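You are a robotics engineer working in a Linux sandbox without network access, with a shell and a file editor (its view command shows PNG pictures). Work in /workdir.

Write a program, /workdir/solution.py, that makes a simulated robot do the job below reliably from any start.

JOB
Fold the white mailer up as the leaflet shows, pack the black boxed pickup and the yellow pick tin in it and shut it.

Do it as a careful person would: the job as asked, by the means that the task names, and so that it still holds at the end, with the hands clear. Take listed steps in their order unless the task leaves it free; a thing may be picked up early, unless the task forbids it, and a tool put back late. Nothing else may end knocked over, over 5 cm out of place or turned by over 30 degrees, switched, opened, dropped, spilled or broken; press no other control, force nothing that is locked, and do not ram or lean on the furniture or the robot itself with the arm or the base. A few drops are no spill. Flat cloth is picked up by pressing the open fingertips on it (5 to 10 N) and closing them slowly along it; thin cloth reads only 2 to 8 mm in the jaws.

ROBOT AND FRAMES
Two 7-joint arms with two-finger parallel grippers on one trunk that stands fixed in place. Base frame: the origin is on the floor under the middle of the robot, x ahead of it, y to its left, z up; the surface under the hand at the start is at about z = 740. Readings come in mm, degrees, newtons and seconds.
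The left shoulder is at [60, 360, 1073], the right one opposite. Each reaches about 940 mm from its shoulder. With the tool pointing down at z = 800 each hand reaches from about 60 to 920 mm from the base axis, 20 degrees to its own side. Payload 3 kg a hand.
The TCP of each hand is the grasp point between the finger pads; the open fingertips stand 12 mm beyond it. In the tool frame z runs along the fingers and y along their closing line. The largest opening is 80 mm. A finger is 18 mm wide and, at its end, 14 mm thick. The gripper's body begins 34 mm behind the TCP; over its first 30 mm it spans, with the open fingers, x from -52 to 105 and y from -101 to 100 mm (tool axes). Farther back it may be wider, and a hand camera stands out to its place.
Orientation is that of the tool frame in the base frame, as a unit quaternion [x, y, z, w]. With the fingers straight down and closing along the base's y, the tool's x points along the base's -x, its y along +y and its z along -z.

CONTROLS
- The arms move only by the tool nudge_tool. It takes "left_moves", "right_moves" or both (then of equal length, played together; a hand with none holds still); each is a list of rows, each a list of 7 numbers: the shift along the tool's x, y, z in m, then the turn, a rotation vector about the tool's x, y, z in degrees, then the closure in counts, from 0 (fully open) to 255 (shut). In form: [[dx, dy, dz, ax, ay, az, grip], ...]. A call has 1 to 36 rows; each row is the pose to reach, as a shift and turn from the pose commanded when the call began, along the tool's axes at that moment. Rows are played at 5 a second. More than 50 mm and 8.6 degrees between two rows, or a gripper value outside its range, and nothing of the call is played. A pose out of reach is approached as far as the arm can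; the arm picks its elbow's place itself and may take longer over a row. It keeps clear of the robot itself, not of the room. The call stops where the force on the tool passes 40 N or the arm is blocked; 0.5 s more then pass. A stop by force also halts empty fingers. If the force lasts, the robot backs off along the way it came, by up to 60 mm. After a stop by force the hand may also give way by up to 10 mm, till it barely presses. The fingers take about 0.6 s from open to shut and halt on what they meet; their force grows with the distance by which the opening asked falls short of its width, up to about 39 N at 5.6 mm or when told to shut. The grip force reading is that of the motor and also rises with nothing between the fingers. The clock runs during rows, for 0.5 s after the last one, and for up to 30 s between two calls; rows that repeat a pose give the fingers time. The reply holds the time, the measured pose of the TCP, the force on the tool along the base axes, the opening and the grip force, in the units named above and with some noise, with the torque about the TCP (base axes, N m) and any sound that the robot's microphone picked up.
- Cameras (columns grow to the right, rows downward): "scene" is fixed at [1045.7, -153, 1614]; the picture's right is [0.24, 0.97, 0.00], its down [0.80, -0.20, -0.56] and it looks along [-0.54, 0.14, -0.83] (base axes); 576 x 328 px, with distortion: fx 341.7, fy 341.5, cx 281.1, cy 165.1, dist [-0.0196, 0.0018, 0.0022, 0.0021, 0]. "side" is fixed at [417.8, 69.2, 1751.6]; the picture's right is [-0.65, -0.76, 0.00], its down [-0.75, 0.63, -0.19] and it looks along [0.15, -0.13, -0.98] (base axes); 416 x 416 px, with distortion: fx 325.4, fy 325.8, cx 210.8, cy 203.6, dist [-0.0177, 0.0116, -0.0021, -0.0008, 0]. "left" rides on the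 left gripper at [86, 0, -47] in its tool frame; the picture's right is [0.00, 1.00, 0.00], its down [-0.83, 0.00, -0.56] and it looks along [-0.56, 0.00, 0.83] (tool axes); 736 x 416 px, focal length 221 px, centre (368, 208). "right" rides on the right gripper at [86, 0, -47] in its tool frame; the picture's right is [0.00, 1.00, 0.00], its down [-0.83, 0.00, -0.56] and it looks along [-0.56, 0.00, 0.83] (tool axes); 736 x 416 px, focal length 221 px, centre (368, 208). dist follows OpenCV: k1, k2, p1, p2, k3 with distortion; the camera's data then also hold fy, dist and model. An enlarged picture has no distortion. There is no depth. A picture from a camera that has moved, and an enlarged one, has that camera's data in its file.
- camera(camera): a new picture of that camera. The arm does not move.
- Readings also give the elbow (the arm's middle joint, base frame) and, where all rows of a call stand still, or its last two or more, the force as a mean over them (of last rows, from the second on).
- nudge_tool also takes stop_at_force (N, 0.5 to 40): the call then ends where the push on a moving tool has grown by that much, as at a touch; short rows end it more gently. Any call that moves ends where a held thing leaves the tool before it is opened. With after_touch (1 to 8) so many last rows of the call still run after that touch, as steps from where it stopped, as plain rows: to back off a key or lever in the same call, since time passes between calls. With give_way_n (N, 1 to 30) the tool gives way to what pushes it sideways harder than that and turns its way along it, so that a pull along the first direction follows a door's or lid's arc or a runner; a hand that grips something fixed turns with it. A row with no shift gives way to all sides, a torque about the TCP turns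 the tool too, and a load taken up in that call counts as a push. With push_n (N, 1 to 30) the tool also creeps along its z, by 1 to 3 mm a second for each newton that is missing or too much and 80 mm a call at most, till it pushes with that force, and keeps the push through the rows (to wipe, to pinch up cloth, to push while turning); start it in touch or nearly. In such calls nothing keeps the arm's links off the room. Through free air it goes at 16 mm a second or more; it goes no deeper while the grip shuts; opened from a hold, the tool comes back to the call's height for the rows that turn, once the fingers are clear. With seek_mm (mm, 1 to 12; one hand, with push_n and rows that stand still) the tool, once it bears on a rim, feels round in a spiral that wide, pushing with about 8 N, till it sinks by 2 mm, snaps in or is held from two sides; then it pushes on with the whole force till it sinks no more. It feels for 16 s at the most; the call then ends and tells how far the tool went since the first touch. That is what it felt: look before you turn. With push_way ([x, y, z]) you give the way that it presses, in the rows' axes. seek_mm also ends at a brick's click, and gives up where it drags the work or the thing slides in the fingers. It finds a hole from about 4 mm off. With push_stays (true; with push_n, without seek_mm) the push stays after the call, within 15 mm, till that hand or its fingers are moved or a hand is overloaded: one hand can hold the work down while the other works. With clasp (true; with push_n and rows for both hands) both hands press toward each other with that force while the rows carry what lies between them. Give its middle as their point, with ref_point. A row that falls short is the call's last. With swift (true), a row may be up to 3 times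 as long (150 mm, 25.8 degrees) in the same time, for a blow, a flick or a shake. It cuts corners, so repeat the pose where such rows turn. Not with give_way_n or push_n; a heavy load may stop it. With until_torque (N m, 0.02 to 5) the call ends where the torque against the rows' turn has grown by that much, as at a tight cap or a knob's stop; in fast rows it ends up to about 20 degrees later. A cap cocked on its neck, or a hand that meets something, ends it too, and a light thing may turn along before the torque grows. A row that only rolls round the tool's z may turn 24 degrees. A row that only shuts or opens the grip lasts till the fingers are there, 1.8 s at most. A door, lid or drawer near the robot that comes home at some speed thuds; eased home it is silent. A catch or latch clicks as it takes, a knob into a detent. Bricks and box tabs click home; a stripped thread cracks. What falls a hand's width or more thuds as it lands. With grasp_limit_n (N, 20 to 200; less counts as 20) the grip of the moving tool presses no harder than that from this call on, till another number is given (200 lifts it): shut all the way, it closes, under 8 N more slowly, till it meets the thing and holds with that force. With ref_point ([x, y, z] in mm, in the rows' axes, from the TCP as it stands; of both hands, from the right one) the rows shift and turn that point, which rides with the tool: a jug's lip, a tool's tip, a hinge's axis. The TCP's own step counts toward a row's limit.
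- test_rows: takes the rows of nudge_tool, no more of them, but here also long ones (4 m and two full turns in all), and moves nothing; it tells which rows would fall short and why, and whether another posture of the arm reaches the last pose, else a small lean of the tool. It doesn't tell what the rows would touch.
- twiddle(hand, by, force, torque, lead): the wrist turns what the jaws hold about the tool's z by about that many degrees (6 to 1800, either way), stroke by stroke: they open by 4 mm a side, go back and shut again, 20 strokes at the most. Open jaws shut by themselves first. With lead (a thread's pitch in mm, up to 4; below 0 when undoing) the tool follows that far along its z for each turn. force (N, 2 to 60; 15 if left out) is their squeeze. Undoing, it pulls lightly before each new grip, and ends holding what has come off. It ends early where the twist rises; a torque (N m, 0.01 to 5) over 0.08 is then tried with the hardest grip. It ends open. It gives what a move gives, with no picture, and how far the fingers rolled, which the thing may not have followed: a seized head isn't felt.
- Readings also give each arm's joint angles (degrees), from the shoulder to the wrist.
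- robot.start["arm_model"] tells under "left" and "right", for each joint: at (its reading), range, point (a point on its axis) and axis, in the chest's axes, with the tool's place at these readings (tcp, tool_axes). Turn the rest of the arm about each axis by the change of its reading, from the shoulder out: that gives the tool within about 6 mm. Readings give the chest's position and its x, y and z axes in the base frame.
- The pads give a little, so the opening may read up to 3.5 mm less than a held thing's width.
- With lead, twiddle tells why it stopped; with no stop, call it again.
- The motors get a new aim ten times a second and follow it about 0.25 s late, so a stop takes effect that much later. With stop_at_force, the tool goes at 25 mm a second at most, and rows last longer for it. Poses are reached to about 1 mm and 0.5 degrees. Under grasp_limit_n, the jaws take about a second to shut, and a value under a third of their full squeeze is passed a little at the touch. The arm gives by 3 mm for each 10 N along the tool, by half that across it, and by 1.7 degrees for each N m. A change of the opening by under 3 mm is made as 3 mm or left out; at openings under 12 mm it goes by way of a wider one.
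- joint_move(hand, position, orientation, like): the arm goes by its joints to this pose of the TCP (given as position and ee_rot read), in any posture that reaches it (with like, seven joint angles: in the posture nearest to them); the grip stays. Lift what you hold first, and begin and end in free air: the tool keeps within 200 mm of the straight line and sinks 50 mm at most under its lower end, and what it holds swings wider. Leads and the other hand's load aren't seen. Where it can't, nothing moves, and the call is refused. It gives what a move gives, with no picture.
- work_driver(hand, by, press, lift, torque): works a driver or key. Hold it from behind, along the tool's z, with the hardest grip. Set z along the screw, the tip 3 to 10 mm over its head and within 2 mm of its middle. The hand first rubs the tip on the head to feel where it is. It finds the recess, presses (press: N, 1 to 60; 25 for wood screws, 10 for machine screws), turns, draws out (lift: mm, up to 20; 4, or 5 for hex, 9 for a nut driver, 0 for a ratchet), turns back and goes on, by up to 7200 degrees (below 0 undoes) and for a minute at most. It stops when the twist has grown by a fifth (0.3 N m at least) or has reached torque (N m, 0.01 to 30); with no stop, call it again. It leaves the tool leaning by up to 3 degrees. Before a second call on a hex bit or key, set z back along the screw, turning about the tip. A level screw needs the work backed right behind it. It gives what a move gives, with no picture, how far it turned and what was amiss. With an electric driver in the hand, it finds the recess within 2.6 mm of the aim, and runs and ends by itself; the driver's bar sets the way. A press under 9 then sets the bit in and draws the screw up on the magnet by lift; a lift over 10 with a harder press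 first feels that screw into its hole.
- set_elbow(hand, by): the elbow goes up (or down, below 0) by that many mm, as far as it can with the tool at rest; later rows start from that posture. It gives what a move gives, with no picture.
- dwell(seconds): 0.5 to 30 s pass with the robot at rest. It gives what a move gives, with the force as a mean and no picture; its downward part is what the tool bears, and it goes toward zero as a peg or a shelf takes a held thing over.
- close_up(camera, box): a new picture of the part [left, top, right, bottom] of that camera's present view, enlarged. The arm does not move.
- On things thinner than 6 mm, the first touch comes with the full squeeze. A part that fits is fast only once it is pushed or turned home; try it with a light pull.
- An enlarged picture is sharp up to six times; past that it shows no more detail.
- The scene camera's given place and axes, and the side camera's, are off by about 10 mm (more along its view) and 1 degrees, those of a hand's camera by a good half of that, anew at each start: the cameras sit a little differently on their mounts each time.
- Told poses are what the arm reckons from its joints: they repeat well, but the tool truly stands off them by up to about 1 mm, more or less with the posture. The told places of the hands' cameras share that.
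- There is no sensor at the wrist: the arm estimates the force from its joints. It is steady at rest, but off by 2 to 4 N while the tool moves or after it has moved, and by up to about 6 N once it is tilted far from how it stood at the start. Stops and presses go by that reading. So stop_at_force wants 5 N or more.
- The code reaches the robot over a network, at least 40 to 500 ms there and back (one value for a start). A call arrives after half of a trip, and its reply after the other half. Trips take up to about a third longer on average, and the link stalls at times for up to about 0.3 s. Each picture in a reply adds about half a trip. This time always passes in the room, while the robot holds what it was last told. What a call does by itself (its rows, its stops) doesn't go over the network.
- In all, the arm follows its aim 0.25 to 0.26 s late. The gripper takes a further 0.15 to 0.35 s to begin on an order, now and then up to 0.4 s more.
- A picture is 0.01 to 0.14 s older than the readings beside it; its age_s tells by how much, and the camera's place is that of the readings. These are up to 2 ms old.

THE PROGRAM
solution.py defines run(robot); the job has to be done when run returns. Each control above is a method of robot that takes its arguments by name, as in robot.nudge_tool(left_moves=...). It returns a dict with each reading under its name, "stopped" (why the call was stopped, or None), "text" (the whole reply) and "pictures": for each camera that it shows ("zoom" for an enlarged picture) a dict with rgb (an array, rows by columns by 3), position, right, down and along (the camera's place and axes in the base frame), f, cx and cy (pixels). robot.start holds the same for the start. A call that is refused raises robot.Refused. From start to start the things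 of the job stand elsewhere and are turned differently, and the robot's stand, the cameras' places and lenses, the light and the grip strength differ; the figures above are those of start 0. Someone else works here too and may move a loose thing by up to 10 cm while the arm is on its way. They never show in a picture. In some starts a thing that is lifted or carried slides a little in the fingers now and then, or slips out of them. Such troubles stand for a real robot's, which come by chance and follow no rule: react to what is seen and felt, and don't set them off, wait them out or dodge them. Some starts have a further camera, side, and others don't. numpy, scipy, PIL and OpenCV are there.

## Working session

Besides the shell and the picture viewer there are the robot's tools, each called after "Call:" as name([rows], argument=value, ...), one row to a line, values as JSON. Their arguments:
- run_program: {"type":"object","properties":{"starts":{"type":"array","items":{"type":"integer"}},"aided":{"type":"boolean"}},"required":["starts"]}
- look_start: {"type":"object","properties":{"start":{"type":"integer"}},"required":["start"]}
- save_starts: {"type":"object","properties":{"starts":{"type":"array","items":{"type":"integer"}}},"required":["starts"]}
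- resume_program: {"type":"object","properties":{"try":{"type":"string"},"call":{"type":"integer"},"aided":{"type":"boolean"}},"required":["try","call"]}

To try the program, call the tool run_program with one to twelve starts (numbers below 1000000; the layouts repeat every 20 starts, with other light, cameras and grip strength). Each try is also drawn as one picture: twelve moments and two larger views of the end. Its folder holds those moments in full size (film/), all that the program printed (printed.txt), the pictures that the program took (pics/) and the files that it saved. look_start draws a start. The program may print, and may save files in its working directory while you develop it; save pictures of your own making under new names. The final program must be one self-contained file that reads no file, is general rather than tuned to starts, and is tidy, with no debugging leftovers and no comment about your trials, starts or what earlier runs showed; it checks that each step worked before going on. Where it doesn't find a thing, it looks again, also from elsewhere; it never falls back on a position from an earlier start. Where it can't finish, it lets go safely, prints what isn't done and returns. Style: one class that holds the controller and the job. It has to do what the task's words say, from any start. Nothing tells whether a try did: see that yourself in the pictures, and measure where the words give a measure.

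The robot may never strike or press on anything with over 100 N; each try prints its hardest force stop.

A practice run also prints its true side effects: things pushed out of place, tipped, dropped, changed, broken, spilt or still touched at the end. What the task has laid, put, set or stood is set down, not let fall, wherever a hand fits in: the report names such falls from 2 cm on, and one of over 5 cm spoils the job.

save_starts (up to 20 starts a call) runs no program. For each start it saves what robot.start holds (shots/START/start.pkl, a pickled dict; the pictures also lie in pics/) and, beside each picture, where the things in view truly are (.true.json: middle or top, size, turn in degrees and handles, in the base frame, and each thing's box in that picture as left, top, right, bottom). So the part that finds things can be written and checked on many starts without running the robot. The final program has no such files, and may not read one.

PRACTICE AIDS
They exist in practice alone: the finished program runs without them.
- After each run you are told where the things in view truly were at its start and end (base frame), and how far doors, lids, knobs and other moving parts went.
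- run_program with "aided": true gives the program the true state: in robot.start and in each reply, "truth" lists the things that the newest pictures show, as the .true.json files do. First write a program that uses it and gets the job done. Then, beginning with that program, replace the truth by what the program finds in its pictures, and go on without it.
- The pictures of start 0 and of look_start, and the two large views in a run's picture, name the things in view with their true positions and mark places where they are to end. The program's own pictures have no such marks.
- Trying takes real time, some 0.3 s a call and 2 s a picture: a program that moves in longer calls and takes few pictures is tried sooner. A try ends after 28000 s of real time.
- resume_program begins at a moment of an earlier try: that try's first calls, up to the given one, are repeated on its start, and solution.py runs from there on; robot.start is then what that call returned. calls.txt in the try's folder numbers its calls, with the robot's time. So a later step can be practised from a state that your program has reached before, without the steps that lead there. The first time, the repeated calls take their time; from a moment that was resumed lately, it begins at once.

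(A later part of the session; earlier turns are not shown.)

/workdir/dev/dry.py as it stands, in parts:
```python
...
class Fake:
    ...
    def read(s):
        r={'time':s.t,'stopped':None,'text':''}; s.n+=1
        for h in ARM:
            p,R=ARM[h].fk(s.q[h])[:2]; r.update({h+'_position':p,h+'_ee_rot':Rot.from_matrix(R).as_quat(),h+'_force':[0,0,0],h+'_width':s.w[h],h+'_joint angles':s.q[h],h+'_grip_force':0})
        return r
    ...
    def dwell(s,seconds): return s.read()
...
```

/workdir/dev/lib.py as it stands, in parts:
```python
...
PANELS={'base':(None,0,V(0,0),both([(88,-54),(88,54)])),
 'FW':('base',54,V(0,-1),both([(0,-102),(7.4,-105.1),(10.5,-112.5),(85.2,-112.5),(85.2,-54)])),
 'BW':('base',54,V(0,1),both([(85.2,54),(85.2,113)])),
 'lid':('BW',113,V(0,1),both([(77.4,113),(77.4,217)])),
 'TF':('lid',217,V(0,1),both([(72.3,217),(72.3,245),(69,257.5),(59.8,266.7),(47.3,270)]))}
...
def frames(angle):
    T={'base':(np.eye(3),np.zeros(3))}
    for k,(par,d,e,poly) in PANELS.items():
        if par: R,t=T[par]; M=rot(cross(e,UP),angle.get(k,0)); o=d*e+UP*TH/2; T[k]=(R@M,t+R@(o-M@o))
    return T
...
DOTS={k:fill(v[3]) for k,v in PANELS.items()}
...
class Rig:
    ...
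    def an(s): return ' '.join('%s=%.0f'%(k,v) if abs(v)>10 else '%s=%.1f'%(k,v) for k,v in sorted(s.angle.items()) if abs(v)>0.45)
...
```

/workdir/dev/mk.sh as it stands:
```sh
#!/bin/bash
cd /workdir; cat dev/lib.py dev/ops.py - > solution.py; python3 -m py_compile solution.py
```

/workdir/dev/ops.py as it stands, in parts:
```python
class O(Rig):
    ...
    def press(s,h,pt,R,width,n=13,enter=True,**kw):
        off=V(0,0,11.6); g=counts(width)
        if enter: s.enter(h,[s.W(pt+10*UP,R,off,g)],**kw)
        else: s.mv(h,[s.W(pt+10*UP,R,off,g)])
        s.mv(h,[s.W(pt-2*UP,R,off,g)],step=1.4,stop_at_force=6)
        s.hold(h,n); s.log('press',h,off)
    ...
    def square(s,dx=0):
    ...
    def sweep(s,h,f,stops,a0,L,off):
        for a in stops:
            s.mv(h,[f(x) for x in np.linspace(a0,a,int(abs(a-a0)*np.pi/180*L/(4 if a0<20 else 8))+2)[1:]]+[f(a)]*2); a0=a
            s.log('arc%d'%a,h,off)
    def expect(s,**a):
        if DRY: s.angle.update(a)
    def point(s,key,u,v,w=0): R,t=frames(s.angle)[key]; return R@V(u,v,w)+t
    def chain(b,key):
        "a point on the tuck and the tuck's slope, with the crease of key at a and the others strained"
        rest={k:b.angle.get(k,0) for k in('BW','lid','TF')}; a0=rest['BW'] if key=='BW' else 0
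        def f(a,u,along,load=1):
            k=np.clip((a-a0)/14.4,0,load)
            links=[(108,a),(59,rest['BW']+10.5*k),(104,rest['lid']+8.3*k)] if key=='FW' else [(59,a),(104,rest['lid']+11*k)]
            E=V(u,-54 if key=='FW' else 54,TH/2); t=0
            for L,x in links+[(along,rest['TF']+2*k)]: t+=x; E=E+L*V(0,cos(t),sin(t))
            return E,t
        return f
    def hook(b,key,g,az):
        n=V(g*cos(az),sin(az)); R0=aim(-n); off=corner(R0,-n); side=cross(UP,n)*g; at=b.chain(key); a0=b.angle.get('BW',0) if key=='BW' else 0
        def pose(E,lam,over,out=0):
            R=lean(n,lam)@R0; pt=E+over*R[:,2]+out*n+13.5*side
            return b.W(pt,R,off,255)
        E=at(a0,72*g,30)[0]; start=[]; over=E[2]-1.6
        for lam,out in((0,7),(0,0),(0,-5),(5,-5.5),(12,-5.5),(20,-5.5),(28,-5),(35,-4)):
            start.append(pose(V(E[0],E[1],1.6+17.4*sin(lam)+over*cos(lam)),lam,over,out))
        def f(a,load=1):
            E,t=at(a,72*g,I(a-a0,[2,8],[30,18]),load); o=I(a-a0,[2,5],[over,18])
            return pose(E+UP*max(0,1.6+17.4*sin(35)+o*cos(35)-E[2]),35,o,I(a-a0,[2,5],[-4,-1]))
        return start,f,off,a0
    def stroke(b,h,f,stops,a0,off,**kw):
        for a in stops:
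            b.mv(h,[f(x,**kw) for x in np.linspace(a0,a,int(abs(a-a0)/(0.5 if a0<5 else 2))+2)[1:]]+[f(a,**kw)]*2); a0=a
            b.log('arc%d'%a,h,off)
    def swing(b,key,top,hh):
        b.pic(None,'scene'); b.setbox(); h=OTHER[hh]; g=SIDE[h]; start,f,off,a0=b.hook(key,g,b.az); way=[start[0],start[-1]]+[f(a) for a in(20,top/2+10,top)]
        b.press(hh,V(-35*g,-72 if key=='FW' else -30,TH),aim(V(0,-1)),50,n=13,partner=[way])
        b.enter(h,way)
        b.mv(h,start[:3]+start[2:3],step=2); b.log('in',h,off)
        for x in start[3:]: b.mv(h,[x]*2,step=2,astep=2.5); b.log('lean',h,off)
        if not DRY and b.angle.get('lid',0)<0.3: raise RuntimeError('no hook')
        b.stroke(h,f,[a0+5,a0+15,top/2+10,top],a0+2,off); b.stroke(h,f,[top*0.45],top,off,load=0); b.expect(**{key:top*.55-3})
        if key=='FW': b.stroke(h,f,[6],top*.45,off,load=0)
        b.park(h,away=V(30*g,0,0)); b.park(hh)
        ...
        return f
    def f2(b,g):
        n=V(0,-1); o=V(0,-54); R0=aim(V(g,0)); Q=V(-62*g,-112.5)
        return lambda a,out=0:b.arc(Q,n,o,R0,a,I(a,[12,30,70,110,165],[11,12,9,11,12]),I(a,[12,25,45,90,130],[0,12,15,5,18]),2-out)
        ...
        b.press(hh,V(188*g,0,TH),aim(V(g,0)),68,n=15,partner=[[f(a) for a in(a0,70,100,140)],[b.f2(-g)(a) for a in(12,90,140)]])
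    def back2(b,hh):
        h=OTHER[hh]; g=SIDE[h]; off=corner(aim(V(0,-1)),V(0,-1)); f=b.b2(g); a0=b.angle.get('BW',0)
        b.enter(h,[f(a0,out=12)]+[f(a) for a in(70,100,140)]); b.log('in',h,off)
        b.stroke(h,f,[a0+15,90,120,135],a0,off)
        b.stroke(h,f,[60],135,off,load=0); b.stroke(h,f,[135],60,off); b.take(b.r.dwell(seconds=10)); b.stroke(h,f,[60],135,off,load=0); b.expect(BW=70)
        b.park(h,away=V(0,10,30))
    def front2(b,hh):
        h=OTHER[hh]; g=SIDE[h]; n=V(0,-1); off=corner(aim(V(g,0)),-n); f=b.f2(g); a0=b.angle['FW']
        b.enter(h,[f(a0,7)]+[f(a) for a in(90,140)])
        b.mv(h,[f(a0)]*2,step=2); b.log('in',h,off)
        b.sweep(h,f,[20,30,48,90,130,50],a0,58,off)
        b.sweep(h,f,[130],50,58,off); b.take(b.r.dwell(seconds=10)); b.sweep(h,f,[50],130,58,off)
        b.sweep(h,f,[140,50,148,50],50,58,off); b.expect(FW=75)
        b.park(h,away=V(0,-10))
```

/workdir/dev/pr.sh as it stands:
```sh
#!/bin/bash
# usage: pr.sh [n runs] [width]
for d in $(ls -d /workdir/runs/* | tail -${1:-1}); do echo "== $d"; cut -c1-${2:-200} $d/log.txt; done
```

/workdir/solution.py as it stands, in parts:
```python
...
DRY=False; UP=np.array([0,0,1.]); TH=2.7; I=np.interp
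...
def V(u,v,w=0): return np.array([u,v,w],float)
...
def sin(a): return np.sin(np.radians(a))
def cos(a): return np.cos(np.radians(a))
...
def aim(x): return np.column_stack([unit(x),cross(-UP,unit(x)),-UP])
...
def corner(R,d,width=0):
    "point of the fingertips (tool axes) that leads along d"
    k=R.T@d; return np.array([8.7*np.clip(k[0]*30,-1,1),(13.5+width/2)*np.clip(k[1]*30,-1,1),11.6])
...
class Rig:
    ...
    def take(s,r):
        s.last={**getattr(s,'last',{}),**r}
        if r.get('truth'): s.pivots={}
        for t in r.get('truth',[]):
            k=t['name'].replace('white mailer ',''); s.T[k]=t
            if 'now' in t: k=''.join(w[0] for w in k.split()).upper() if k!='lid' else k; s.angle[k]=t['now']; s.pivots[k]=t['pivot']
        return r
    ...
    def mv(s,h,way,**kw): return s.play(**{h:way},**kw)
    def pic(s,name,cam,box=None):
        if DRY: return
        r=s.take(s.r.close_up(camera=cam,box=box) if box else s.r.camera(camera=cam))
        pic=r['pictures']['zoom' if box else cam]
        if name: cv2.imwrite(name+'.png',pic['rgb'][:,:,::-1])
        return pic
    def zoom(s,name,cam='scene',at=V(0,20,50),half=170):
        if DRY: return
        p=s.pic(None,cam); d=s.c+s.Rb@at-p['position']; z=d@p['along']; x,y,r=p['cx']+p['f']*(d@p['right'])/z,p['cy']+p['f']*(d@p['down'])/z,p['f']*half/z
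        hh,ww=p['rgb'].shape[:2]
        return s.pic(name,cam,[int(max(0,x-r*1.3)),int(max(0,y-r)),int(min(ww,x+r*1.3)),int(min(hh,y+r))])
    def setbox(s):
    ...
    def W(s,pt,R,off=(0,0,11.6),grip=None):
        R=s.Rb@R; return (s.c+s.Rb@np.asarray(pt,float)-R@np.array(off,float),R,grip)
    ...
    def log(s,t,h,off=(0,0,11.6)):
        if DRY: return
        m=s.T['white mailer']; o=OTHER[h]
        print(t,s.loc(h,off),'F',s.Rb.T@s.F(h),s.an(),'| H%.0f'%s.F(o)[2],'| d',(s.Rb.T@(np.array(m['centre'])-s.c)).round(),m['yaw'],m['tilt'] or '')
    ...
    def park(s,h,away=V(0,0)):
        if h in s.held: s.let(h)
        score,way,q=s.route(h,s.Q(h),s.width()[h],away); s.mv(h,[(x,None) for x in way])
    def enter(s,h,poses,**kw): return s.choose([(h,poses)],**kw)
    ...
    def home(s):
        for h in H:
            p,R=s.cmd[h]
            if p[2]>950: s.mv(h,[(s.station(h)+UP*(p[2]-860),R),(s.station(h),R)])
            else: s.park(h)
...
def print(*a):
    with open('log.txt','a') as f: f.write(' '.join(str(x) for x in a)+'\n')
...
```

Call:
resume_program(try="060_start6", call=119, aided=true)

```text
start 6: the program crashed; ended at 279 s after 14 calls; force stops 0; side effects: mailer front is still touched; mailer leaflet is still touched; picture: runs/063_start6/film.png
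truly, at the start (base frame, mm): white mailer middle [446.0, -60.0, 741.0], turned -70.0 degrees; black boxed pickup middle [505.0, 352.0, 749.0], turned -18.0 degrees; white mailer inside top [450.0, -59.0, 743.0], turned -70.0 degrees; yellow pick tin middle [467.0, -352.0, 748.0], turned -100.0 degrees; white mailer right inner wall middle [510.0, -232.0, 741.0], turned to 0.0 degrees (shut 90.0, open 0.0); white mailer right wall top middle [498.0, -202.0, 741.0], turned to 0.0 degrees (shut 90.0, open 0.0); white mailer left lid wing middle [568.0, 89.0, 741.0], turned to 0.0 degrees (shut 90.0, open 0.0); white mailer right outer wall middle [487.0, -171.0, 741.0], turned to -0.0 degrees (shut 90.0, open 0.0); white mailer right back ear middle [561.0, -134.0, 741.0], turned to 0.0 degrees (shut 90.0, open 0.0); white mailer left back ear middle [486.0, 70.0, 741.0], turned to 0.0 degrees (shut 90.0, open 0.0); white mailer right front ear middle [407.0, -191.0, 741.0], turned to -0.0 degrees (shut 90.0, open 0.0); white mailer lid middle [602.0, -3.0, 741.0], turned to -0.0 degrees (shut 90.0, open 0.0); white mailer tuck flap middle [675.0, 24.0, 741.0], turned to -0.0 degrees (shut 90.0, open 0.0); white mailer right lid wing middle [636.0, -96.0, 741.0], turned to 0.0 degrees (shut 90.0, open 0.0); white mailer back wall middle [525.0, -31.0, 741.0], turned to -0.0 degrees (shut 90.0, open 0.0); white mailer left outer wall middle [406.0, 50.0, 741.0], turned to -0.0 degrees (shut 90.0, open 0.0)
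truly, at the end (base frame, mm): white mailer middle [443.0, -18.0, 742.0], turned -88.0 degrees; black boxed pickup middle [505.0, 352.0, 749.0], turned -18.0 degrees; white mailer inside top [447.0, -17.0, 743.0], turned -88.0 degrees; yellow pick tin middle [467.0, -352.0, 748.0], turned -100.0 degrees; white mailer front wall middle [360.0, -20.0, 741.0], turned to 0.0 degrees (shut 90.0, open 0.0); white mailer left front ear middle [358.0, 89.0, 742.0], turned to 0.0 degrees (shut 90.0, open 0.0); white mailer tuck flap middle [686.0, -11.0, 746.0], turned to 10.5 degrees (shut 90.0, open 0.0); white mailer right lid wing middle [612.0, -112.0, 742.0], turned to 0.0 degrees (shut 90.0, open 0.0); white mailer left outer wall middle [440.0, 100.0, 742.0], turned to 0.0 degrees (shut 90.0, open 0.0); white mailer lid middle [609.0, -13.0, 741.0], turned to 0.0 degrees (shut 90.0, open 0.0); white mailer left wall top middle [439.0, 133.0, 742.0], turned to -0.0 degrees (shut 90.0, open 0.0); white mailer right front ear middle [364.0, -128.0, 742.0], turned to 0.0 degrees (shut 90.0, open 0.0); white mailer back wall middle [527.0, -15.0, 742.0], turned to -0.0 degrees (shut 90.0, open 0.0); white mailer left inner wall middle [438.0, 165.0, 747.0], turned to 10.5 degrees (shut 90.0, open 0.0); white mailer right outer wall middle [446.0, -135.0, 742.0], turned to 0.0 degrees (shut 90.0, open 0.0); white mailer left back ear middle [522.0, 93.0, 742.0], turned to 0.0 degrees (shut 90.0, open 0.0)
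truly, parts that move: white mailer right inner wall turns from 90 (shut) to 0 (open) degrees: 0 at the start, 0 to 10.5 on the way, 10.5 at the end; white mailer right wall top turns from 90 (shut) to 0 (open) degrees: 0 at the start, -0.2 to 0 on the way, -0.2 at the end; white mailer left lid wing turns from 90 (shut) to 0 (open) degrees: 0 at the start, 0 to 0 on the way, 0 at the end; white mailer right outer wall turns from 90 (shut) to 0 (open) degrees: -0 at the start, -0 to -0 on the way, 0 at the end; white mailer right back ear turns from 90 (shut) to 0 (open) degrees: 0 at the start, 0 to 0 on the way, 0 at the end; white mailer left back ear turns from 90 (shut) to 0 (open) degrees: 0 at the start, 0 to 0 on the way, 0 at the end; white mailer right front ear turns from 90 (shut) to 0 (open) degrees: -0 at the start, -0 to -0 on the way, 0 at the end; white mailer lid turns from 90 (shut) to 0 (open) degrees: -0 at the start, -0 to 0.5 on the way, 0 at the end
Traceback (most recent call last):
  File "solution.py", line 451, in run
    for f in(b.front1,b.back1,b.side_hold,b.back2,b.front2): print('#',f.__name__); f(hh)
                                                                                    ~^^^^
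  File "solution.py", line 420, in front1
    def front1(b,hh): b.swing('FW',45,hh)
                      ~~~~~~~^^^^^^^^^^^^
  File "solution.py", line 415, in swing
    if not DRY and b.angle.get('lid',0)<0.3: raise RuntimeError('no hook')
                                             ^^^^^^^^^^^^^^^^^^^^^^^^^^^^^
RuntimeError: no hook
```

```bash
cd /workdir; sh dev/pr.sh 1 200
```

```text
== /workdir/runs/063_start6
# front1
enter 0 left mark 54 slack 30 sw 23
press [-35.2 -71.8   3.6] F [-1.8 -3.7 13.5] LIW=10 RIW=10 | H-0 | d [-0. -0.  2.] -90.0 
enter 0 right mark 42 slack 22 sw -0
in [ 66.1 261.1   2.1] F [ 3.9  3.8 -0.5] LIW=10 RIW=10 TF=10 | H14 | d [-1.  1.  2.] -89.0 
lean [ 63.7 258.6   4.1] F [ 2.5  2.  -1.3] LIW=10 RIW=10 TF=10 lid=0.5 | H14 | d [-1.  1.  2.] -89.0 
lean [ 63.2 258.3   5.8] F [ 1.2  0.1 -1.2] LIW=10 RIW=10 TF=10 lid=0.5 | H14 | d [-2.  1.  2.] -89.0 
lean [ 63.  258.4   8.5] F [-1.6 -2.3  1.2] LIW=10 RIW=10 TF=10 | H13 | d [-2.  1.  2.] -88.0 
lean [ 63.9 258.3  10.7] F [ 0.1 -1.4  1.2] LIW=10 RIW=10 TF=10 | H13 | d [-2.  1.  2.] -88.0 
lean [ 64.5 259.2  12.5] F [ 0.9 -2.   1.4] LIW=10 RIW=10 TF=10 | H12 | d [-1.  1.  2.] -88.0 
```

```bash
cd /workdir
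python3 - <<'EOF'
s=open('/workdir/dev/ops.py').read()
i=s.index('    def chain(b,key):'); j=s.index('    def f2(b,g):')
s=s[:i]+'''    def chain(b,key):
        "the tuck's edge and slope with the crease of key at a, the other creases strained by a push on that edge"
        k=np.array([11.8,11.8,10.8,10]); L=np.array([108,59,104,53.]); G=np.array([.2,.066,.1,.032]); rest=np.array([0]+[b.angle.get(x,0) for x in('BW','lid','TF')]); m=int(key=='BW')
        def f(a,load=1):
            th=rest.copy(); th[m]=a
            for _ in range(12):
                t=np.cumsum(th); z=np.r_[0,np.cumsum(L*np.exp(1j*np.radians(t)))]; mid=(z[1:]+z[:-1]).real/2
                weight=np.array([G[i:]@(mid[i:]-z[i].real) for i in range(4)])
                arm=(np.conj(z[-1]-z[:-1])*np.exp(1j*np.radians(max(165,t[-1]+75)))).imag
                M=arm*(k[m]*min(a-rest[m],14.4)*load+weight[m]*min(1,a-rest[m]))/arm[m]-weight*min(1,a-rest[m])
                th[m+1:]=(th+rest+np.clip(M/k,-9,14))[m+1:]/2
            return V(0,z[-1].real-54,z[-1].imag+TH/2),t[-1]
        return f,rest[m]
    push=2.5
    def swing(b,key,u):
        at,a0=b.chain(key); n=V(0,1); R0=aim(-n); off=corner(R0,-n); over=at(a0)[0][2]-1.8
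        def f(a,load=1,out=0):
            E,t=at(a,load); d=V(0,cos(t),sin(t)); o=I(t,[70,100],[over,max(over,22)])
            return b.W(E+V(u,0)-o*(UP if t<90 else d)+(out-I(t,[70,100],[b.push,0]))*n,R0,off,255)
        return f,a0,off
    def stroke(b,h,f,stops,a0,off,**kw):
        for a in stops:
            A=[a0]
            while A[-1]!=a: d=I(A[-1],[0,15,25],[0.35,0.8,2.5]); A.append(A[-1]+np.clip(a-A[-1],-d,d) if abs(a-A[-1])>d else a)
            b.mv(h,[f(x,**kw) for x in A[1:]]+[f(a,**kw)]*2); a0=a
            b.log('arc%d'%a,h,off)
    def front1(b,hh):
        b.pic(None,'scene'); b.setbox(); h=OTHER[hh]; g=SIDE[h]; f,a0,off=b.swing('FW',30*g); way=[f(0,out=8)]+[f(a) for a in(15,30,45)]
        b.press(hh,V(-35*g,-72,TH),aim(V(0,-1)),50,n=13,partner=[way])
        b.enter(h,way); b.mv(h,[f(0)]*3,step=2); b.log('in',h,off)
        b.stroke(h,f,[2,7,14,25,45],0,off); b.stroke(h,f,[20],45,off,load=0); b.expect(FW=22)
        b.mv(h,[f(a,load=0,out=x) for a,x in((15,1),(10,2),(5,3),(1,5),(0,12))],step=8)
        b.park(h); b.park(hh)
    def b2(b,g): return b.swing('BW',-30*g)[0]
'''+s[j:]
i=s.index('    def back2(b,hh):'); j=s.index('    def front2(b,hh):')
s=s[:i]+'''    def back2(b,hh):
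        h=OTHER[hh]; g=SIDE[h]; f,a0,off=b.swing('BW',-30*g)
        b.enter(h,[f(a0,out=8)]+[f(a) for a in(40,70,100,140)]); b.mv(h,[f(a0)]*3,step=2); b.log('in',h,off)
        b.stroke(h,f,[a0+3,a0+8,a0+14,a0+25,50,90,135],a0,off)
        b.stroke(h,f,[60],135,off,load=0); b.stroke(h,f,[135],60,off); b.take(b.r.dwell(seconds=10)); b.stroke(h,f,[60],135,off,load=0); b.expect(BW=70)
        b.park(h,away=V(0,10,30))
'''+s[j:]
open('/workdir/dev/ops.py','w').write(s)
EOF
sh dev/mk.sh <<'EOF'
def run(robot):
    b=O(robot); b.pic(None,'scene'); b.setbox(); hh='left'
    if DRY: b.home(); b.square(10); b.expect(TF=9.5)
    for f in(b.front1,b.side_hold,b.back2,b.front2): print('#',f.__name__); f(hh)
    b.park(hh); b.zoom('end')
EOF
Q=enter N=999 python3 dev/dry.py 6 5
python3 - <<'EOF'
G={}; exec(open('/workdir/solution.py').read(),G)
b=G['O'].__new__(G['O']); b.angle={'TF':9.5}
for key in('FW','BW'):
    f,a0=b.chain(key)
    for a in(0,1,3,7,14,25,45,90,135): print(key,a,*f(a))
EOF
```

```text
6 t=209 calls=68 
   enter 1 left mark 44 slack 29 sw 18 
   enter 1 right mark 45 slack 28 sw 23 
   enter 0 left mark 56 slack 29 sw 22 
   enter 0 right mark 43 slack 40 sw 20 
   enter 0 left mark 58 slack 28 sw 18 
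   enter 0 right mark 43 slack 29 sw 22 
   enter 0 right mark 42 slack 38 sw 22 7
5 t=110 calls=35 
   enter 0 left mark 44 slack 31 sw 16 
   enter 0 right mark 43 slack 34 sw 25 
   enter 0 left mark 56 slack 40 sw 21 
   enter 0 right mark 43 slack 27 sw 16 
   enter 0 left mark 44 slack 39 sw 30 
   FAIL no posture 6
FW 0 [  0.  269.3  10.1] 9.5
FW 1 [  0.  267.1  32.5] 16.76970556140243
FW 3 [  0.  263.7  53.3] 22.184998547084646
FW 7 [  0.  252.4  94. ] 32.968230623927475
FW 14 [  0.  219.5 158.1] 51.37050818698107
FW 25 [  0.  187.1 205.4] 61.042444935939976
FW 45 [  0.  109.6 273. ] 78.23781830148972
FW 90 [   0.  -121.6  312.7] 119.72227472222075
FW 135 [   0.  -318.9  180.1] 162.12096273551265
BW 0 [  0.  269.3  10.1] 9.5
BW 1 [  0.  268.6  18.4] 12.82486396620607
BW 3 [  0.  266.9  31.3] 17.336553334339126
BW 7 [  0.  261.1  56.5] 26.337607845044776
BW 14 [  0.  243.6  97.8] 41.896516691116524
BW 25 [  0.  222.  131.9] 52.505682129999
BW 45 [  0.  169.1 180.6] 71.33431686940052
BW 90 [  0.   10.8 210.3] 115.05628408857427
BW 135 [   0.  -123.7  119.6] 159.4715871487011
```

Call:
resume_program(try="060_start6", call=119, aided=true)

```text
start 6: the program ran to its end; ended at 439 s after 60 calls; force stops 0; side effects: none; picture: runs/064_start6/film.png
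truly, at the start (base frame, mm): white mailer middle [446.0, -60.0, 741.0], turned -70.0 degrees; black boxed pickup middle [505.0, 352.0, 749.0], turned -18.0 degrees; white mailer inside top [450.0, -59.0, 743.0], turned -70.0 degrees; yellow pick tin middle [467.0, -352.0, 748.0], turned -100.0 degrees; white mailer right inner wall middle [510.0, -232.0, 741.0], turned to 0.0 degrees (shut 90.0, open 0.0); white mailer right wall top middle [498.0, -202.0, 741.0], turned to 0.0 degrees (shut 90.0, open 0.0); white mailer left lid wing middle [568.0, 89.0, 741.0], turned to 0.0 degrees (shut 90.0, open 0.0); white mailer right outer wall middle [487.0, -171.0, 741.0], turned to -0.0 degrees (shut 90.0, open 0.0); white mailer right back ear middle [561.0, -134.0, 741.0], turned to 0.0 degrees (shut 90.0, open 0.0); white mailer left back ear middle [486.0, 70.0, 741.0], turned to 0.0 degrees (shut 90.0, open 0.0); white mailer right front ear middle [407.0, -191.0, 741.0], turned to -0.0 degrees (shut 90.0, open 0.0); white mailer lid middle [602.0, -3.0, 741.0], turned to -0.0 degrees (shut 90.0, open 0.0); white mailer tuck flap middle [675.0, 24.0, 741.0], turned to -0.0 degrees (shut 90.0, open 0.0); white mailer right lid wing middle [636.0, -96.0, 741.0], turned to 0.0 degrees (shut 90.0, open 0.0); white mailer back wall middle [525.0, -31.0, 741.0], turned to -0.0 degrees (shut 90.0, open 0.0); white mailer left outer wall middle [406.0, 50.0, 741.0], turned to -0.0 degrees (shut 90.0, open 0.0)
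truly, at the end (base frame, mm): white mailer middle [441.0, -20.0, 742.0], turned -90.0 degrees; black boxed pickup middle [505.0, 352.0, 749.0], turned -18.0 degrees; white mailer inside top [445.0, -20.0, 743.0], turned -90.0 degrees; yellow pick tin middle [467.0, -352.0, 748.0], turned -100.0 degrees; white mailer right lid wing middle [512.0, -119.0, 852.0], turned to 0.2 degrees (shut 90.0, open 0.0); white mailer left lid wing middle [513.0, 78.0, 852.0], turned to -0.0 degrees (shut 90.0, open 0.0); white mailer right inner wall middle [440.0, -203.0, 747.0], turned to 10.5 degrees (shut 90.0, open 0.0); white mailer left inner wall middle [442.0, 163.0, 744.0], turned to 7.2 degrees (shut 90.0, open 0.0); white mailer right back ear middle [501.0, -129.0, 769.0], turned to -0.7 degrees (shut 90.0, open 0.0); white mailer left back ear middle [501.0, 88.0, 769.0], turned to -0.8 degrees (shut 90.0, open 0.0); white mailer right wall top middle [440.0, -171.0, 742.0], turned to -0.2 degrees (shut 90.0, open 0.0); white mailer left wall top middle [442.0, 131.0, 742.0], turned to -1.4 degrees (shut 90.0, open 0.0); white mailer right outer wall middle [441.0, -138.0, 742.0], turned to 0.1 degrees (shut 90.0, open 0.0); white mailer left outer wall middle [441.0, 98.0, 742.0], turned to -0.0 degrees (shut 90.0, open 0.0); white mailer lid middle [512.0, -21.0, 852.0], turned to 5.8 degrees (shut 90.0, open 0.0); white mailer tuck flap middle [515.0, -21.0, 929.0], turned to 11.9 degrees (shut 90.0, open 0.0)
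truly, parts that move: white mailer right inner wall turns from 90 (shut) to 0 (open) degrees: 0 at the start, 0 to 10.5 on the way, 10.5 at the end; white mailer right wall top turns from 90 (shut) to 0 (open) degrees: 0 at the start, -0.2 to 0 on the way, -0.2 at the end; white mailer left lid wing turns from 90 (shut) to 0 (open) degrees: 0 at the start, 0 to 0 on the way, -0 at the end; white mailer right outer wall turns from 90 (shut) to 0 (open) degrees: -0 at the start, -0 to 0.5 on the way, 0.1 at the end; white mailer right back ear turns from 90 (shut) to 0 (open) degrees: 0 at the start, -0.7 to 0.2 on the way, -0.7 at the end; white mailer left back ear turns from 90 (shut) to 0 (open) degrees: 0 at the start, -0.8 to 0 on the way, -0.8 at the end; white mailer right front ear turns from 90 (shut) to 0 (open) degrees: -0 at the start, -0 to 0.3 on the way, 0.3 at the end; white mailer lid turns from 90 (shut) to 0 (open) degrees: -0 at the start, -0 to 17.4 on the way, 5.8 at the end
```

```bash
cd /workdir; sh dev/pr.sh 1 200
```

```text
== /workdir/runs/064_start6
# front1
enter 0 left mark 56 slack 30 sw 23
press [-34.9 -71.7   3.6] F [-2.3 -4.2 13. ] LIW=10 RIW=10 | H-2 | d [-0. -0.  2.] -90.0 
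enter 0 right mark 43 slack 37 sw 21
in [ 30.7 268.8   3.2] F [ 0.5  4.  -0.9] LIW=10 RIW=10 TF=11 | H13 | d [-0. -0.  2.] -90.0 
arc2 [ 29.7 265.7  33.2] F [-0.7  0.2 -1.4] BW=3.0 FW=1.4 LIW=10 RIW=10 TF=13 lid=3.3 | H13 | d [-0. -0.  3.] -90.0 1
arc7 [ 29.8 254.6  85.5] F [-0.8 -0.7 -0.9] LIW=10 LOW=0.5 RIW=10 ROW=0.5 TF=11 | H12 | d [-0. -0.  2.] -90.0 
arc14 [ 30.3 223.3 151.1] F [-1.  -0.7 -1. ] LIW=10 LOW=0.5 RIW=10 ROW=0.5 TF=11 | H12 | d [-0. -0.  2.] -90.0 
arc25 [ 30.  192.  200.4] F [-0.5 -0.8 -1.4] LIW=10 LOW=0.5 RIW=10 ROW=0.5 TF=11 | H12 | d [-0. -0.  2.] -90.0 
arc45 [ 30.2 115.  270.9] F [-0.2 -1.  -0.9] LIW=10 LOW=0.5 RIW=10 ROW=0.5 TF=11 | H13 | d [-0. -0.  2.] -90.0 
arc20 [ 29.8 244.2 121.6] F [-0.8 -1.9 -0.6] LIW=10 LOW=0.5 RIW=10 ROW=0.5 TF=11 | H14 | d [ 1. -0.  2.] -90.0 
# side_hold
enter 0 left mark 58 slack 31 sw 24
press [-188.3   -0.2    3.5] F [-1.8 -3.7 16.7] LIW=4.0 LOW=-0.6 LWT=-3.5 RIW=10 ROW=0.5 TF=11 | H-0 | d [ 1. -0.  2.] -90.0 
# back2
enter 0 right mark 43 slack 30 sw 23
in [-29.6 267.2   2.5] F [-0.8  1.9  0. ] LIW=4.0 LOW=-0.7 LWT=-3.5 RIW=10 ROW=0.5 TF=11 | H14 | d [ 1. -1.  2.] -90.0 
arc2 [-29.8 264.4  23.3] F [-0.2  1.9 -1.7] BW=2.8 LIW=4.0 LOW=-0.8 LWT=-3.5 RIW=10 ROW=0.5 TF=13 lid=3.5 | H14 | d [ 1. -2.  2.] -90.0 
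arc7 [-29.5 256.2  54.3] F [ 0.4  1.8 -2.8] BW=7.6 LIW=4.0 LOW=-0.8 LWT=-3.5 RIW=10 ROW=0.5 TF=16 lid=7.9 | H14 | d [ 1. -2.  2.] -90.0 
arc13 [-29.8 240.7  89.4] F [-0.7  0.6 -2.4] BW=13 LIW=4.1 LWT=-3.7 RIW=10 ROW=0.5 TF=19 lid=13 | H14 | d [ 1. -2.  2.] -90.0 
arc24 [-30.1 218.7 123.8] F [-0.5  1.5 -1.5] BW=23 LIW=4.0 LWT=-3.6 RIW=10 ROW=0.5 TF=19 lid=15 | H15 | d [ 1. -2.  2.] -90.0 
arc50 [-29.8 149.8 178.2] F [-0.   1.  -0.7] BW=45 LIW=3.4 LWT=-3.7 RIW=10 ROW=0.5 TF=20 lid=17 | H14 | d [ 1. -2.  2.] -90.0 
arc90 [-29.8  18.8 189.9] F [-1.3  0.4 -1. ] BW=88 LIW=3.4 LWT=-3.7 RIW=10 ROW=0.5 TF=15 lid=15 | H14 | d [ 1. -2.  2.] -90.0 
arc135 [ -30.1 -103.9  111. ] F [-1.2 -1.6  0.1] BW=134 LBE=-0.5 LIW=3.4 LWT=-3.7 RIW=10 ROW=0.5 TF=14 lid=13 | H14 | d [ 1. -2.  2.] -90.0 
arc60 [-29.8 148.1 183.8] F [-0.5 -1.3 -1.6] BW=65 LBE=-0.5 LIW=3.4 LWT=-3.7 RIW=10 ROW=0.5 TF=12 lid=5.6 | H14 | d [ 1. -2.  2.] -90.0 
arc135 [ -30.3 -104.3  110.3] F [-0.8  0.3 -0.4] BW=135 LBE=-0.8 LIW=3.4 LWT=-3.7 RIW=10 ROW=0.5 TF=12 lid=13 | H14 | d [ 1. -2.  2.] -90.0 
arc60 [-30.  148.9 183.4] F [-0.4 -2.  -0.6] BW=78 LBE=-0.8 LIW=3.4 LWT=-3.7 RBE=-0.7 RIW=10 ROW=0.5 TF=12 lid=5.8 | H14 | d [ 1. -2.  2.] -90.0 
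# front2
enter 0 right mark 42 slack 39 sw 19
in [ -61.6 -110.6    2.4] F [-0.7 -1.6 -1.6] BW=78 LBE=-0.8 LIW=3.5 LWT=-3.7 RBE=-0.7 RIW=10 TF=12 lid=5.8 | H14 | d [ 1. -1.  2.] -90.0 
arc20 [ -62.1 -106.1    8.7] F [-1.3  0.1 -0.2] BW=78 LBE=-0.8 LIW=3.5 LWT=-3.7 RBE=-0.7 RIW=10 TF=12 lid=5.8 | H14 | d [ 1. -1.  2.] -90.0 
arc30 [ -62.1 -101.1   17.7] F [-1.3 -0.5 -0.3] BW=78 LBE=-0.8 LIW=3.5 LWT=-3.7 RBE=-0.7 RIW=10 TF=12 lid=5.8 | H14 | d [ 1. -1.  2.] -90.0 
arc48 [-61.6 -90.   34.7] F [-0.1 -1.1 -1.1] BW=78 LBE=-0.8 LIW=3.5 LWT=-3.7 RBE=-0.7 RIW=10 TF=12 lid=5.8 | H14 | d [ 1. -1.  2.] -90.0 
arc90 [-61.9 -53.9  49.9] F [-0.4 -1.2 -0.9] BW=78 LBE=-0.8 LIW=3.6 LWT=-3.7 RBE=-0.7 RIW=10 TF=12 lid=5.8 | H14 | d [ 1. -1.  2.] -90.0 
arc130 [-61.9 -23.3  37.1] F [-1.  -1.  -0.7] BW=78 LBE=-0.8 LIW=3.6 LWT=-3.7 RBE=-0.7 RIW=10 TF=12 lid=5.8 | H14 | d [ 1. -1.  2.] -90.0 
arc50 [-61.6 -88.7  36.4] F [-1.1 -0.  -0.5] BW=78 LBE=-0.8 LIW=3.6 LWT=-3.7 RBE=-0.7 RIW=10 TF=12 lid=5.8 | H14 | d [ 1. -1.  2.] -90.0 
arc130 [-62.1 -23.5  37.4] F [-0.1 -1.4 -0.9] BW=78 LBE=-0.8 LIW=3.6 LWT=-3.7 RBE=-0.7 RIW=10 TF=12 lid=5.8 | H14 | d [ 1. -1.  2.] -90.0 
arc50 [-62.1 -88.7  36.3] F [-0.5 -0.5 -0.4] BW=78 LBE=-0.8 LIW=3.6 LWT=-3.7 RBE=-0.7 RIW=10 TF=12 lid=5.8 | H14 | d [ 1. -1.  2.] -90.0 
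arc140 [-62.2 -17.5  31.4] F [-0.4 -1.5 -0.7] BW=78 LBE=-0.8 LIW=3.6 LWT=-3.7 RBE=-0.7 RIW=10 TF=12 lid=5.8 | H14 | d [ 1. -1.  2.] -90.0 
arc50 [-62.  -88.4  35.8] F [-1.   0.2 -1.2] BW=78 LBE=-0.8 LIW=3.6 LWT=-3.7 RBE=-0.7 RIW=10 TF=12 lid=5.8 | H14 | d [ 1. -1.  2.] -90.0 
arc148 [-61.5 -14.3  25.5] F [-0.8 -0.9 -1.1] BW=78 LBE=-0.8 LIW=3.6 LWT=-3.7 RBE=-0.7 RIW=10 TF=12 lid=5.8 | H14 | d [ 1. -1.  2.] -90.0 
arc50 [-62.  -88.8  36.2] F [-2.2 -1.3 -0.7] BW=78 LBE=-0.8 LIW=3.6 LWT=-3.7 RBE=-0.7 RIW=10 TF=12 lid=5.8 | H14 | d [ 1. -1.  2.] -90.0 
```

```bash
cd /workdir
python3 - <<'EOF'
s=open('/workdir/dev/ops.py').read()
s=s.replace("b.pic(None,'scene'); b.setbox(); ","b.look(); ")
s=s.replace("    def expect(s,**a):","""    def look(s,cam='scene'):
        if DRY: return s.setbox()
        P={}
        for i in range(4):
            s.pic(None,cam); P.update(s.pivots)
            if len(P)==16: break
        s.pivots=P; s.setbox()
    def expect(s,**a):""")
s=s.replace("""        b.sweep(h,f,[130],50,58,off); b.take(b.r.dwell(seconds=10)); b.sweep(h,f,[50],130,58,off)
        b.sweep(h,f,[140,50,148,50],50,58,off); b.expect(FW=75)""","""        for t in(0,10,30):
            b.sweep(h,f,[130],50,58,off); t and b.take(b.r.dwell(seconds=t)); b.sweep(h,f,[50],130,58,off)
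        b.expect(FW=75)""")
s=s.replace("n=V(0,-1); off=corner(aim(V(g,0)),-n); f=b.f2(g); a0=b.angle['FW']","n=V(0,-1); off=corner(aim(V(g,0)),-n); f=b.f2(g); a0=b.angle['FW']; assert a0>12")
s=s.replace("[20,30,48,90,130,50]","[30,48,90,130,50]")
s=s.replace("b.stroke(h,f,[60],135,off,load=0); b.stroke(h,f,[135],60,off); b.take(b.r.dwell(seconds=10)); b.stroke(h,f,[60],135,off,load=0)","b.take(b.r.dwell(seconds=20)); b.stroke(h,f,[60],135,off,load=0)")
open('/workdir/dev/ops.py','w').write(s)
EOF
sh dev/mk.sh <<'EOF'
def run(robot):
    b=O(robot); b.look(); hh='left'
    if DRY: b.home(); b.square(10); b.expect(TF=9.5)
    for f in(b.front1,b.side_hold,b.back2,b.front2): print('#',f.__name__); f(hh)
    b.park(hh); b.look(); print(b.an()); b.zoom('end')
EOF
Q=xx N=999 python3 dev/dry.py 6
```

```text
6 t=192 calls=66 
   BW=70 FW=75 TF=9.5 1
```

Call:
resume_program(try="060_start6", call=119, aided=true)

```text
start 6: the program crashed; ended at 375 s after 46 calls; force stops 0; side effects: mailer left inner is still touched; picture: runs/065_start6/film.png
truly, at the start (base frame, mm): white mailer middle [446.0, -60.0, 741.0], turned -70.0 degrees; black boxed pickup middle [505.0, 352.0, 749.0], turned -18.0 degrees; white mailer inside top [450.0, -59.0, 743.0], turned -70.0 degrees; yellow pick tin middle [467.0, -352.0, 748.0], turned -100.0 degrees; white mailer right inner wall middle [510.0, -232.0, 741.0], turned to 0.0 degrees (shut 90.0, open 0.0); white mailer right wall top middle [498.0, -202.0, 741.0], turned to 0.0 degrees (shut 90.0, open 0.0); white mailer left lid wing middle [568.0, 89.0, 741.0], turned to 0.0 degrees (shut 90.0, open 0.0); white mailer right outer wall middle [487.0, -171.0, 741.0], turned to -0.0 degrees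 (shut 90.0, open 0.0); white mailer right back ear middle [561.0, -134.0, 741.0], turned to 0.0 degrees (shut 90.0, open 0.0); white mailer left back ear middle [486.0, 70.0, 741.0], turned to 0.0 degrees (shut 90.0, open 0.0); white mailer right front ear middle [407.0, -191.0, 741.0], turned to -0.0 degrees (shut 90.0, open 0.0); white mailer lid middle [602.0, -3.0, 741.0], turned to -0.0 degrees (shut 90.0, open 0.0); white mailer tuck flap middle [675.0, 24.0, 741.0], turned to -0.0 degrees (shut 90.0, open 0.0); white mailer right lid wing middle [636.0, -96.0, 741.0], turned to 0.0 degrees (shut 90.0, open 0.0); white mailer back wall middle [525.0, -31.0, 741.0], turned to -0.0 degrees (shut 90.0, open 0.0); white mailer left outer wall middle [406.0, 50.0, 741.0], turned to -0.0 degrees (shut 90.0, open 0.0)
truly, at the end (base frame, mm): white mailer middle [441.0, -20.0, 742.0], turned -90.0 degrees; black boxed pickup middle [505.0, 352.0, 749.0], turned -18.0 degrees; white mailer inside top [445.0, -20.0, 743.0], turned -90.0 degrees; yellow pick tin middle [467.0, -352.0, 748.0], turned -100.0 degrees; white mailer left inner wall middle [442.0, 163.0, 741.0], turned to 3.5 degrees (shut 90.0, open 0.0); white mailer left wall top middle [442.0, 131.0, 742.0], turned to -3.7 degrees (shut 90.0, open 0.0); white mailer left outer wall middle [442.0, 98.0, 742.0], turned to 0.2 degrees (shut 90.0, open 0.0); white mailer left back ear middle [502.0, 88.0, 769.0], turned to -0.4 degrees (shut 90.0, open 0.0); white mailer left front ear middle [360.0, 89.0, 742.0], turned to 0.2 degrees (shut 90.0, open 0.0); white mailer left lid wing middle [513.0, 78.0, 852.0], turned to 0.0 degrees (shut 90.0, open 0.0); white mailer back wall middle [501.0, -21.0,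 771.0], turned to 77.6 degrees (shut 90.0, open 0.0); white mailer front wall middle [358.0, -19.0, 742.0], turned to 0.1 degrees (shut 90.0, open 0.0); white mailer right lid wing middle [511.0, -119.0, 852.0], turned to 0.1 degrees (shut 90.0, open 0.0); white mailer right inner wall middle [439.0, -203.0, 747.0], turned to 10.5 degrees (shut 90.0, open 0.0); white mailer lid middle [512.0, -21.0, 851.0], turned to 7.5 degrees (shut 90.0, open 0.0); white mailer right back ear middle [500.0, -129.0, 769.0], turned to 0.0 degrees (shut 90.0, open 0.0)
truly, parts that move: white mailer right inner wall turns from 90 (shut) to 0 (open) degrees: 0 at the start, 0 to 10.5 on the way, 10.5 at the end; white mailer right wall top turns from 90 (shut) to 0 (open) degrees: 0 at the start, -0.2 to 0 on the way, -0.2 at the end; white mailer left lid wing turns from 90 (shut) to 0 (open) degrees: 0 at the start, 0 to 0 on the way, 0 at the end; white mailer right outer wall turns from 90 (shut) to 0 (open) degrees: -0 at the start, -0 to 0.3 on the way, 0.3 at the end; white mailer right back ear turns from 90 (shut) to 0 (open) degrees: 0 at the start, 0 to 0.2 on the way, 0 at the end; white mailer left back ear turns from 90 (shut) to 0 (open) degrees: 0 at the start, -0.4 to 0 on the way, -0.4 at the end; white mailer right front ear turns from 90 (shut) to 0 (open) degrees: -0 at the start, -0 to 0.3 on the way, 0.3 at the end; white mailer lid turns from 90 (shut) to 0 (open) degrees: -0 at the start, -0 to 19.1 on the way, 7.5 at the end
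Traceback (most recent call last):
  File "solution.py", line 448, in run
    for f in(b.front1,b.side_hold,b.back2,b.front2): print('#',f.__name__); f(hh)
                                                                            ~^^^^
  File "solution.py", line 437, in front2
    h=OTHER[hh]; g=SIDE[h]; n=V(0,-1); off=corner(aim(V(g,0)),-n); f=b.f2(g); a0=b.angle['FW']; assert a0>12
                                                                                                       ^^^^^
AssertionError
```

```bash
cd /workdir; sh dev/pr.sh 1 200 | sed 's/[LR][IO]W=[-0-9.]* //g;s/[LR]WT=[-0-9.]* //g'
```

```text
== /workdir/runs/065_start6
# front1
enter 0 left mark 56 slack 30 sw 23
press [-34.6 -72.1   3.6] F [-2.2 -4.4 13.2] | H-2 | d [-0. -0.  2.] -90.0 
enter 0 right mark 43 slack 37 sw 21
in [ 30.  268.8   2.8] F [-0.7  1.6 -0.9] TF=11 | H13 | d [-0. -0.  2.] -90.0 
arc2 [ 30.1 265.7  33.5] F [-0.9  0.  -1.7] BW=2.8 FW=1.4 TF=13 lid=3.0 | H13 | d [-0. -0.  3.] -90.0 1
arc7 [ 30.  254.3  85.7] F [-0.3 -0.9 -1.2] TF=11 | H13 | d [ 1. -0.  2.] -90.0 
arc14 [ 30.3 223.8 151.5] F [-1.3 -1.4 -1.6] TF=11 | H13 | d [ 1. -0.  2.] -90.0 
arc25 [ 29.7 192.7 200.8] F [ 0.2  0.2 -0.4] TF=11 | H13 | d [ 1. -0.  2.] -90.0 
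arc45 [ 30.2 115.2 271. ] F [-0.4 -0.9 -1.5] TF=11 | H13 | d [ 1. -0.  2.] -90.0 
arc20 [ 30.  244.2 121.3] F [-0.3 -1.  -0.9] TF=11 | H13 | d [ 1. -0.  2.] -90.0 
# side_hold
enter 0 left mark 58 slack 31 sw 24
press [-188.6    0.3    3.4] F [-1.9 -3.5 14.5] TF=11 | H-1 | d [ 1. -0.  2.] -90.0 
# back2
enter 0 right mark 43 slack 30 sw 23
in [-29.4 267.    2.2] F [-0.1  3.4 -0.3] TF=11 | H14 | d [ 1. -1.  2.] -90.0 
arc2 [-30.1 264.2  23.2] F [ 0.2  1.8 -1.6] BW=2.7 TF=14 lid=3.5 | H14 | d [ 1. -1.  2.] -91.0 
arc7 [-29.4 256.3  54.4] F [-1.4  2.3 -2.2] BW=7.5 TF=16 lid=7.9 | H14 | d [ 1. -2.  2.] -91.0 
arc13 [-30.  239.8  89.7] F [ 0.8  3.3 -2.2] BW=13 TF=19 lid=14 | H14 | d [ 1. -2.  2.] -91.0 
arc24 [-30.3 217.9 123.2] F [-0.1  0.4 -1.4] BW=22 TF=20 lid=16 | H14 | d [ 1. -2.  2.] -91.0 
arc50 [-29.9 149.9 177.6] F [-1.4  2.5  0.3] BW=44 TF=20 lid=19 | H15 | d [ 1. -2.  2.] -91.0 
arc90 [-30.2  18.8 189.9] F [-0.4  0.3 -0.5] BW=86 TF=15 lid=18 | H15 | d [ 1. -2.  2.] -91.0 
arc135 [ -29.8 -103.7  110.8] F [-0.1 -0.2  1. ] BW=132 TF=14 lid=16 | H14 | d [ 1. -2.  2.] -91.0 
arc60 [-30.1 149.  182.4] F [ 0.1 -1.9 -0.1] BW=78 TF=12 lid=7.5 | H14 | d [ 1. -1.  2.] -90.0 
# front2
```

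```bash
cd /workdir
python3 - <<'EOF'
s=open('/workdir/dev/ops.py').read()
s=s.replace("""        P={}
        for i in range(4):
            s.pic(None,cam); P.update(s.pivots)
            if len(P)==16: break
        s.pivots=P; s.setbox()""","""        p=s.pic(None,cam); P=dict(s.pivots); s.setbox(); hh,ww=p['rgb'].shape[:2]
        for k in list(PANELS)[1:]:
            if k not in P:
                R,t=frames(s.angle)[k]; d=s.c+s.Rb@(R@DOTS[k].mean(0)+t)-p['position']; z=d@p['along']; x,y=p['cx']+p['f']*(d@p['right'])/z,p['cy']+p['f']*(d@p['down'])/z
                s.pic(None,cam,[int(max(0,x-30)),int(max(0,y-25)),int(min(ww,x+30)),int(min(hh,y+25))]); P.update(s.pivots)
        s.pivots=P; s.setbox()""")
s=s.replace("b.take(b.r.dwell(seconds=20))","b.take(b.r.dwell(seconds=8))")
s=s.replace("""        for t in(0,10,30):
            b.sweep(h,f,[130],50,58,off); t and b.take(b.r.dwell(seconds=t)); b.sweep(h,f,[50],130,58,off)
""","""        for a,t in((130,3),(142,8)):
            b.sweep(h,f,[a],50,58,off); t and b.take(b.r.dwell(seconds=t)); b.sweep(h,f,[50],a,58,off)
""")
open('/workdir/dev/ops.py','w').write(s)
EOF
sh dev/mk.sh <<'EOF'
def run(robot):
    b=O(robot); b.look(); hh='left'; print(b.an())
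    if DRY: b.home(); b.square(10); b.expect(TF=9.5)
    for f in(b.front1,b.side_hold,b.back2,b.front2): print('#',f.__name__); f(hh)
    b.park(hh); b.look(); print(b.an()); b.zoom('end')
EOF
Q=xx N=999 python3 dev/dry.py 6
```

```text
Traceback (most recent call last):
  File "/workdir/dev/dry.py", line 28, in <module>
    if 'Q' in os.environ: out=[x for x in out if x.split()[0].isupper() or 'mark -' in x or x.startswith(os.environ['Q'])]
                                                 ~~~~~~~~~^^^
IndexError: list index out of range
```

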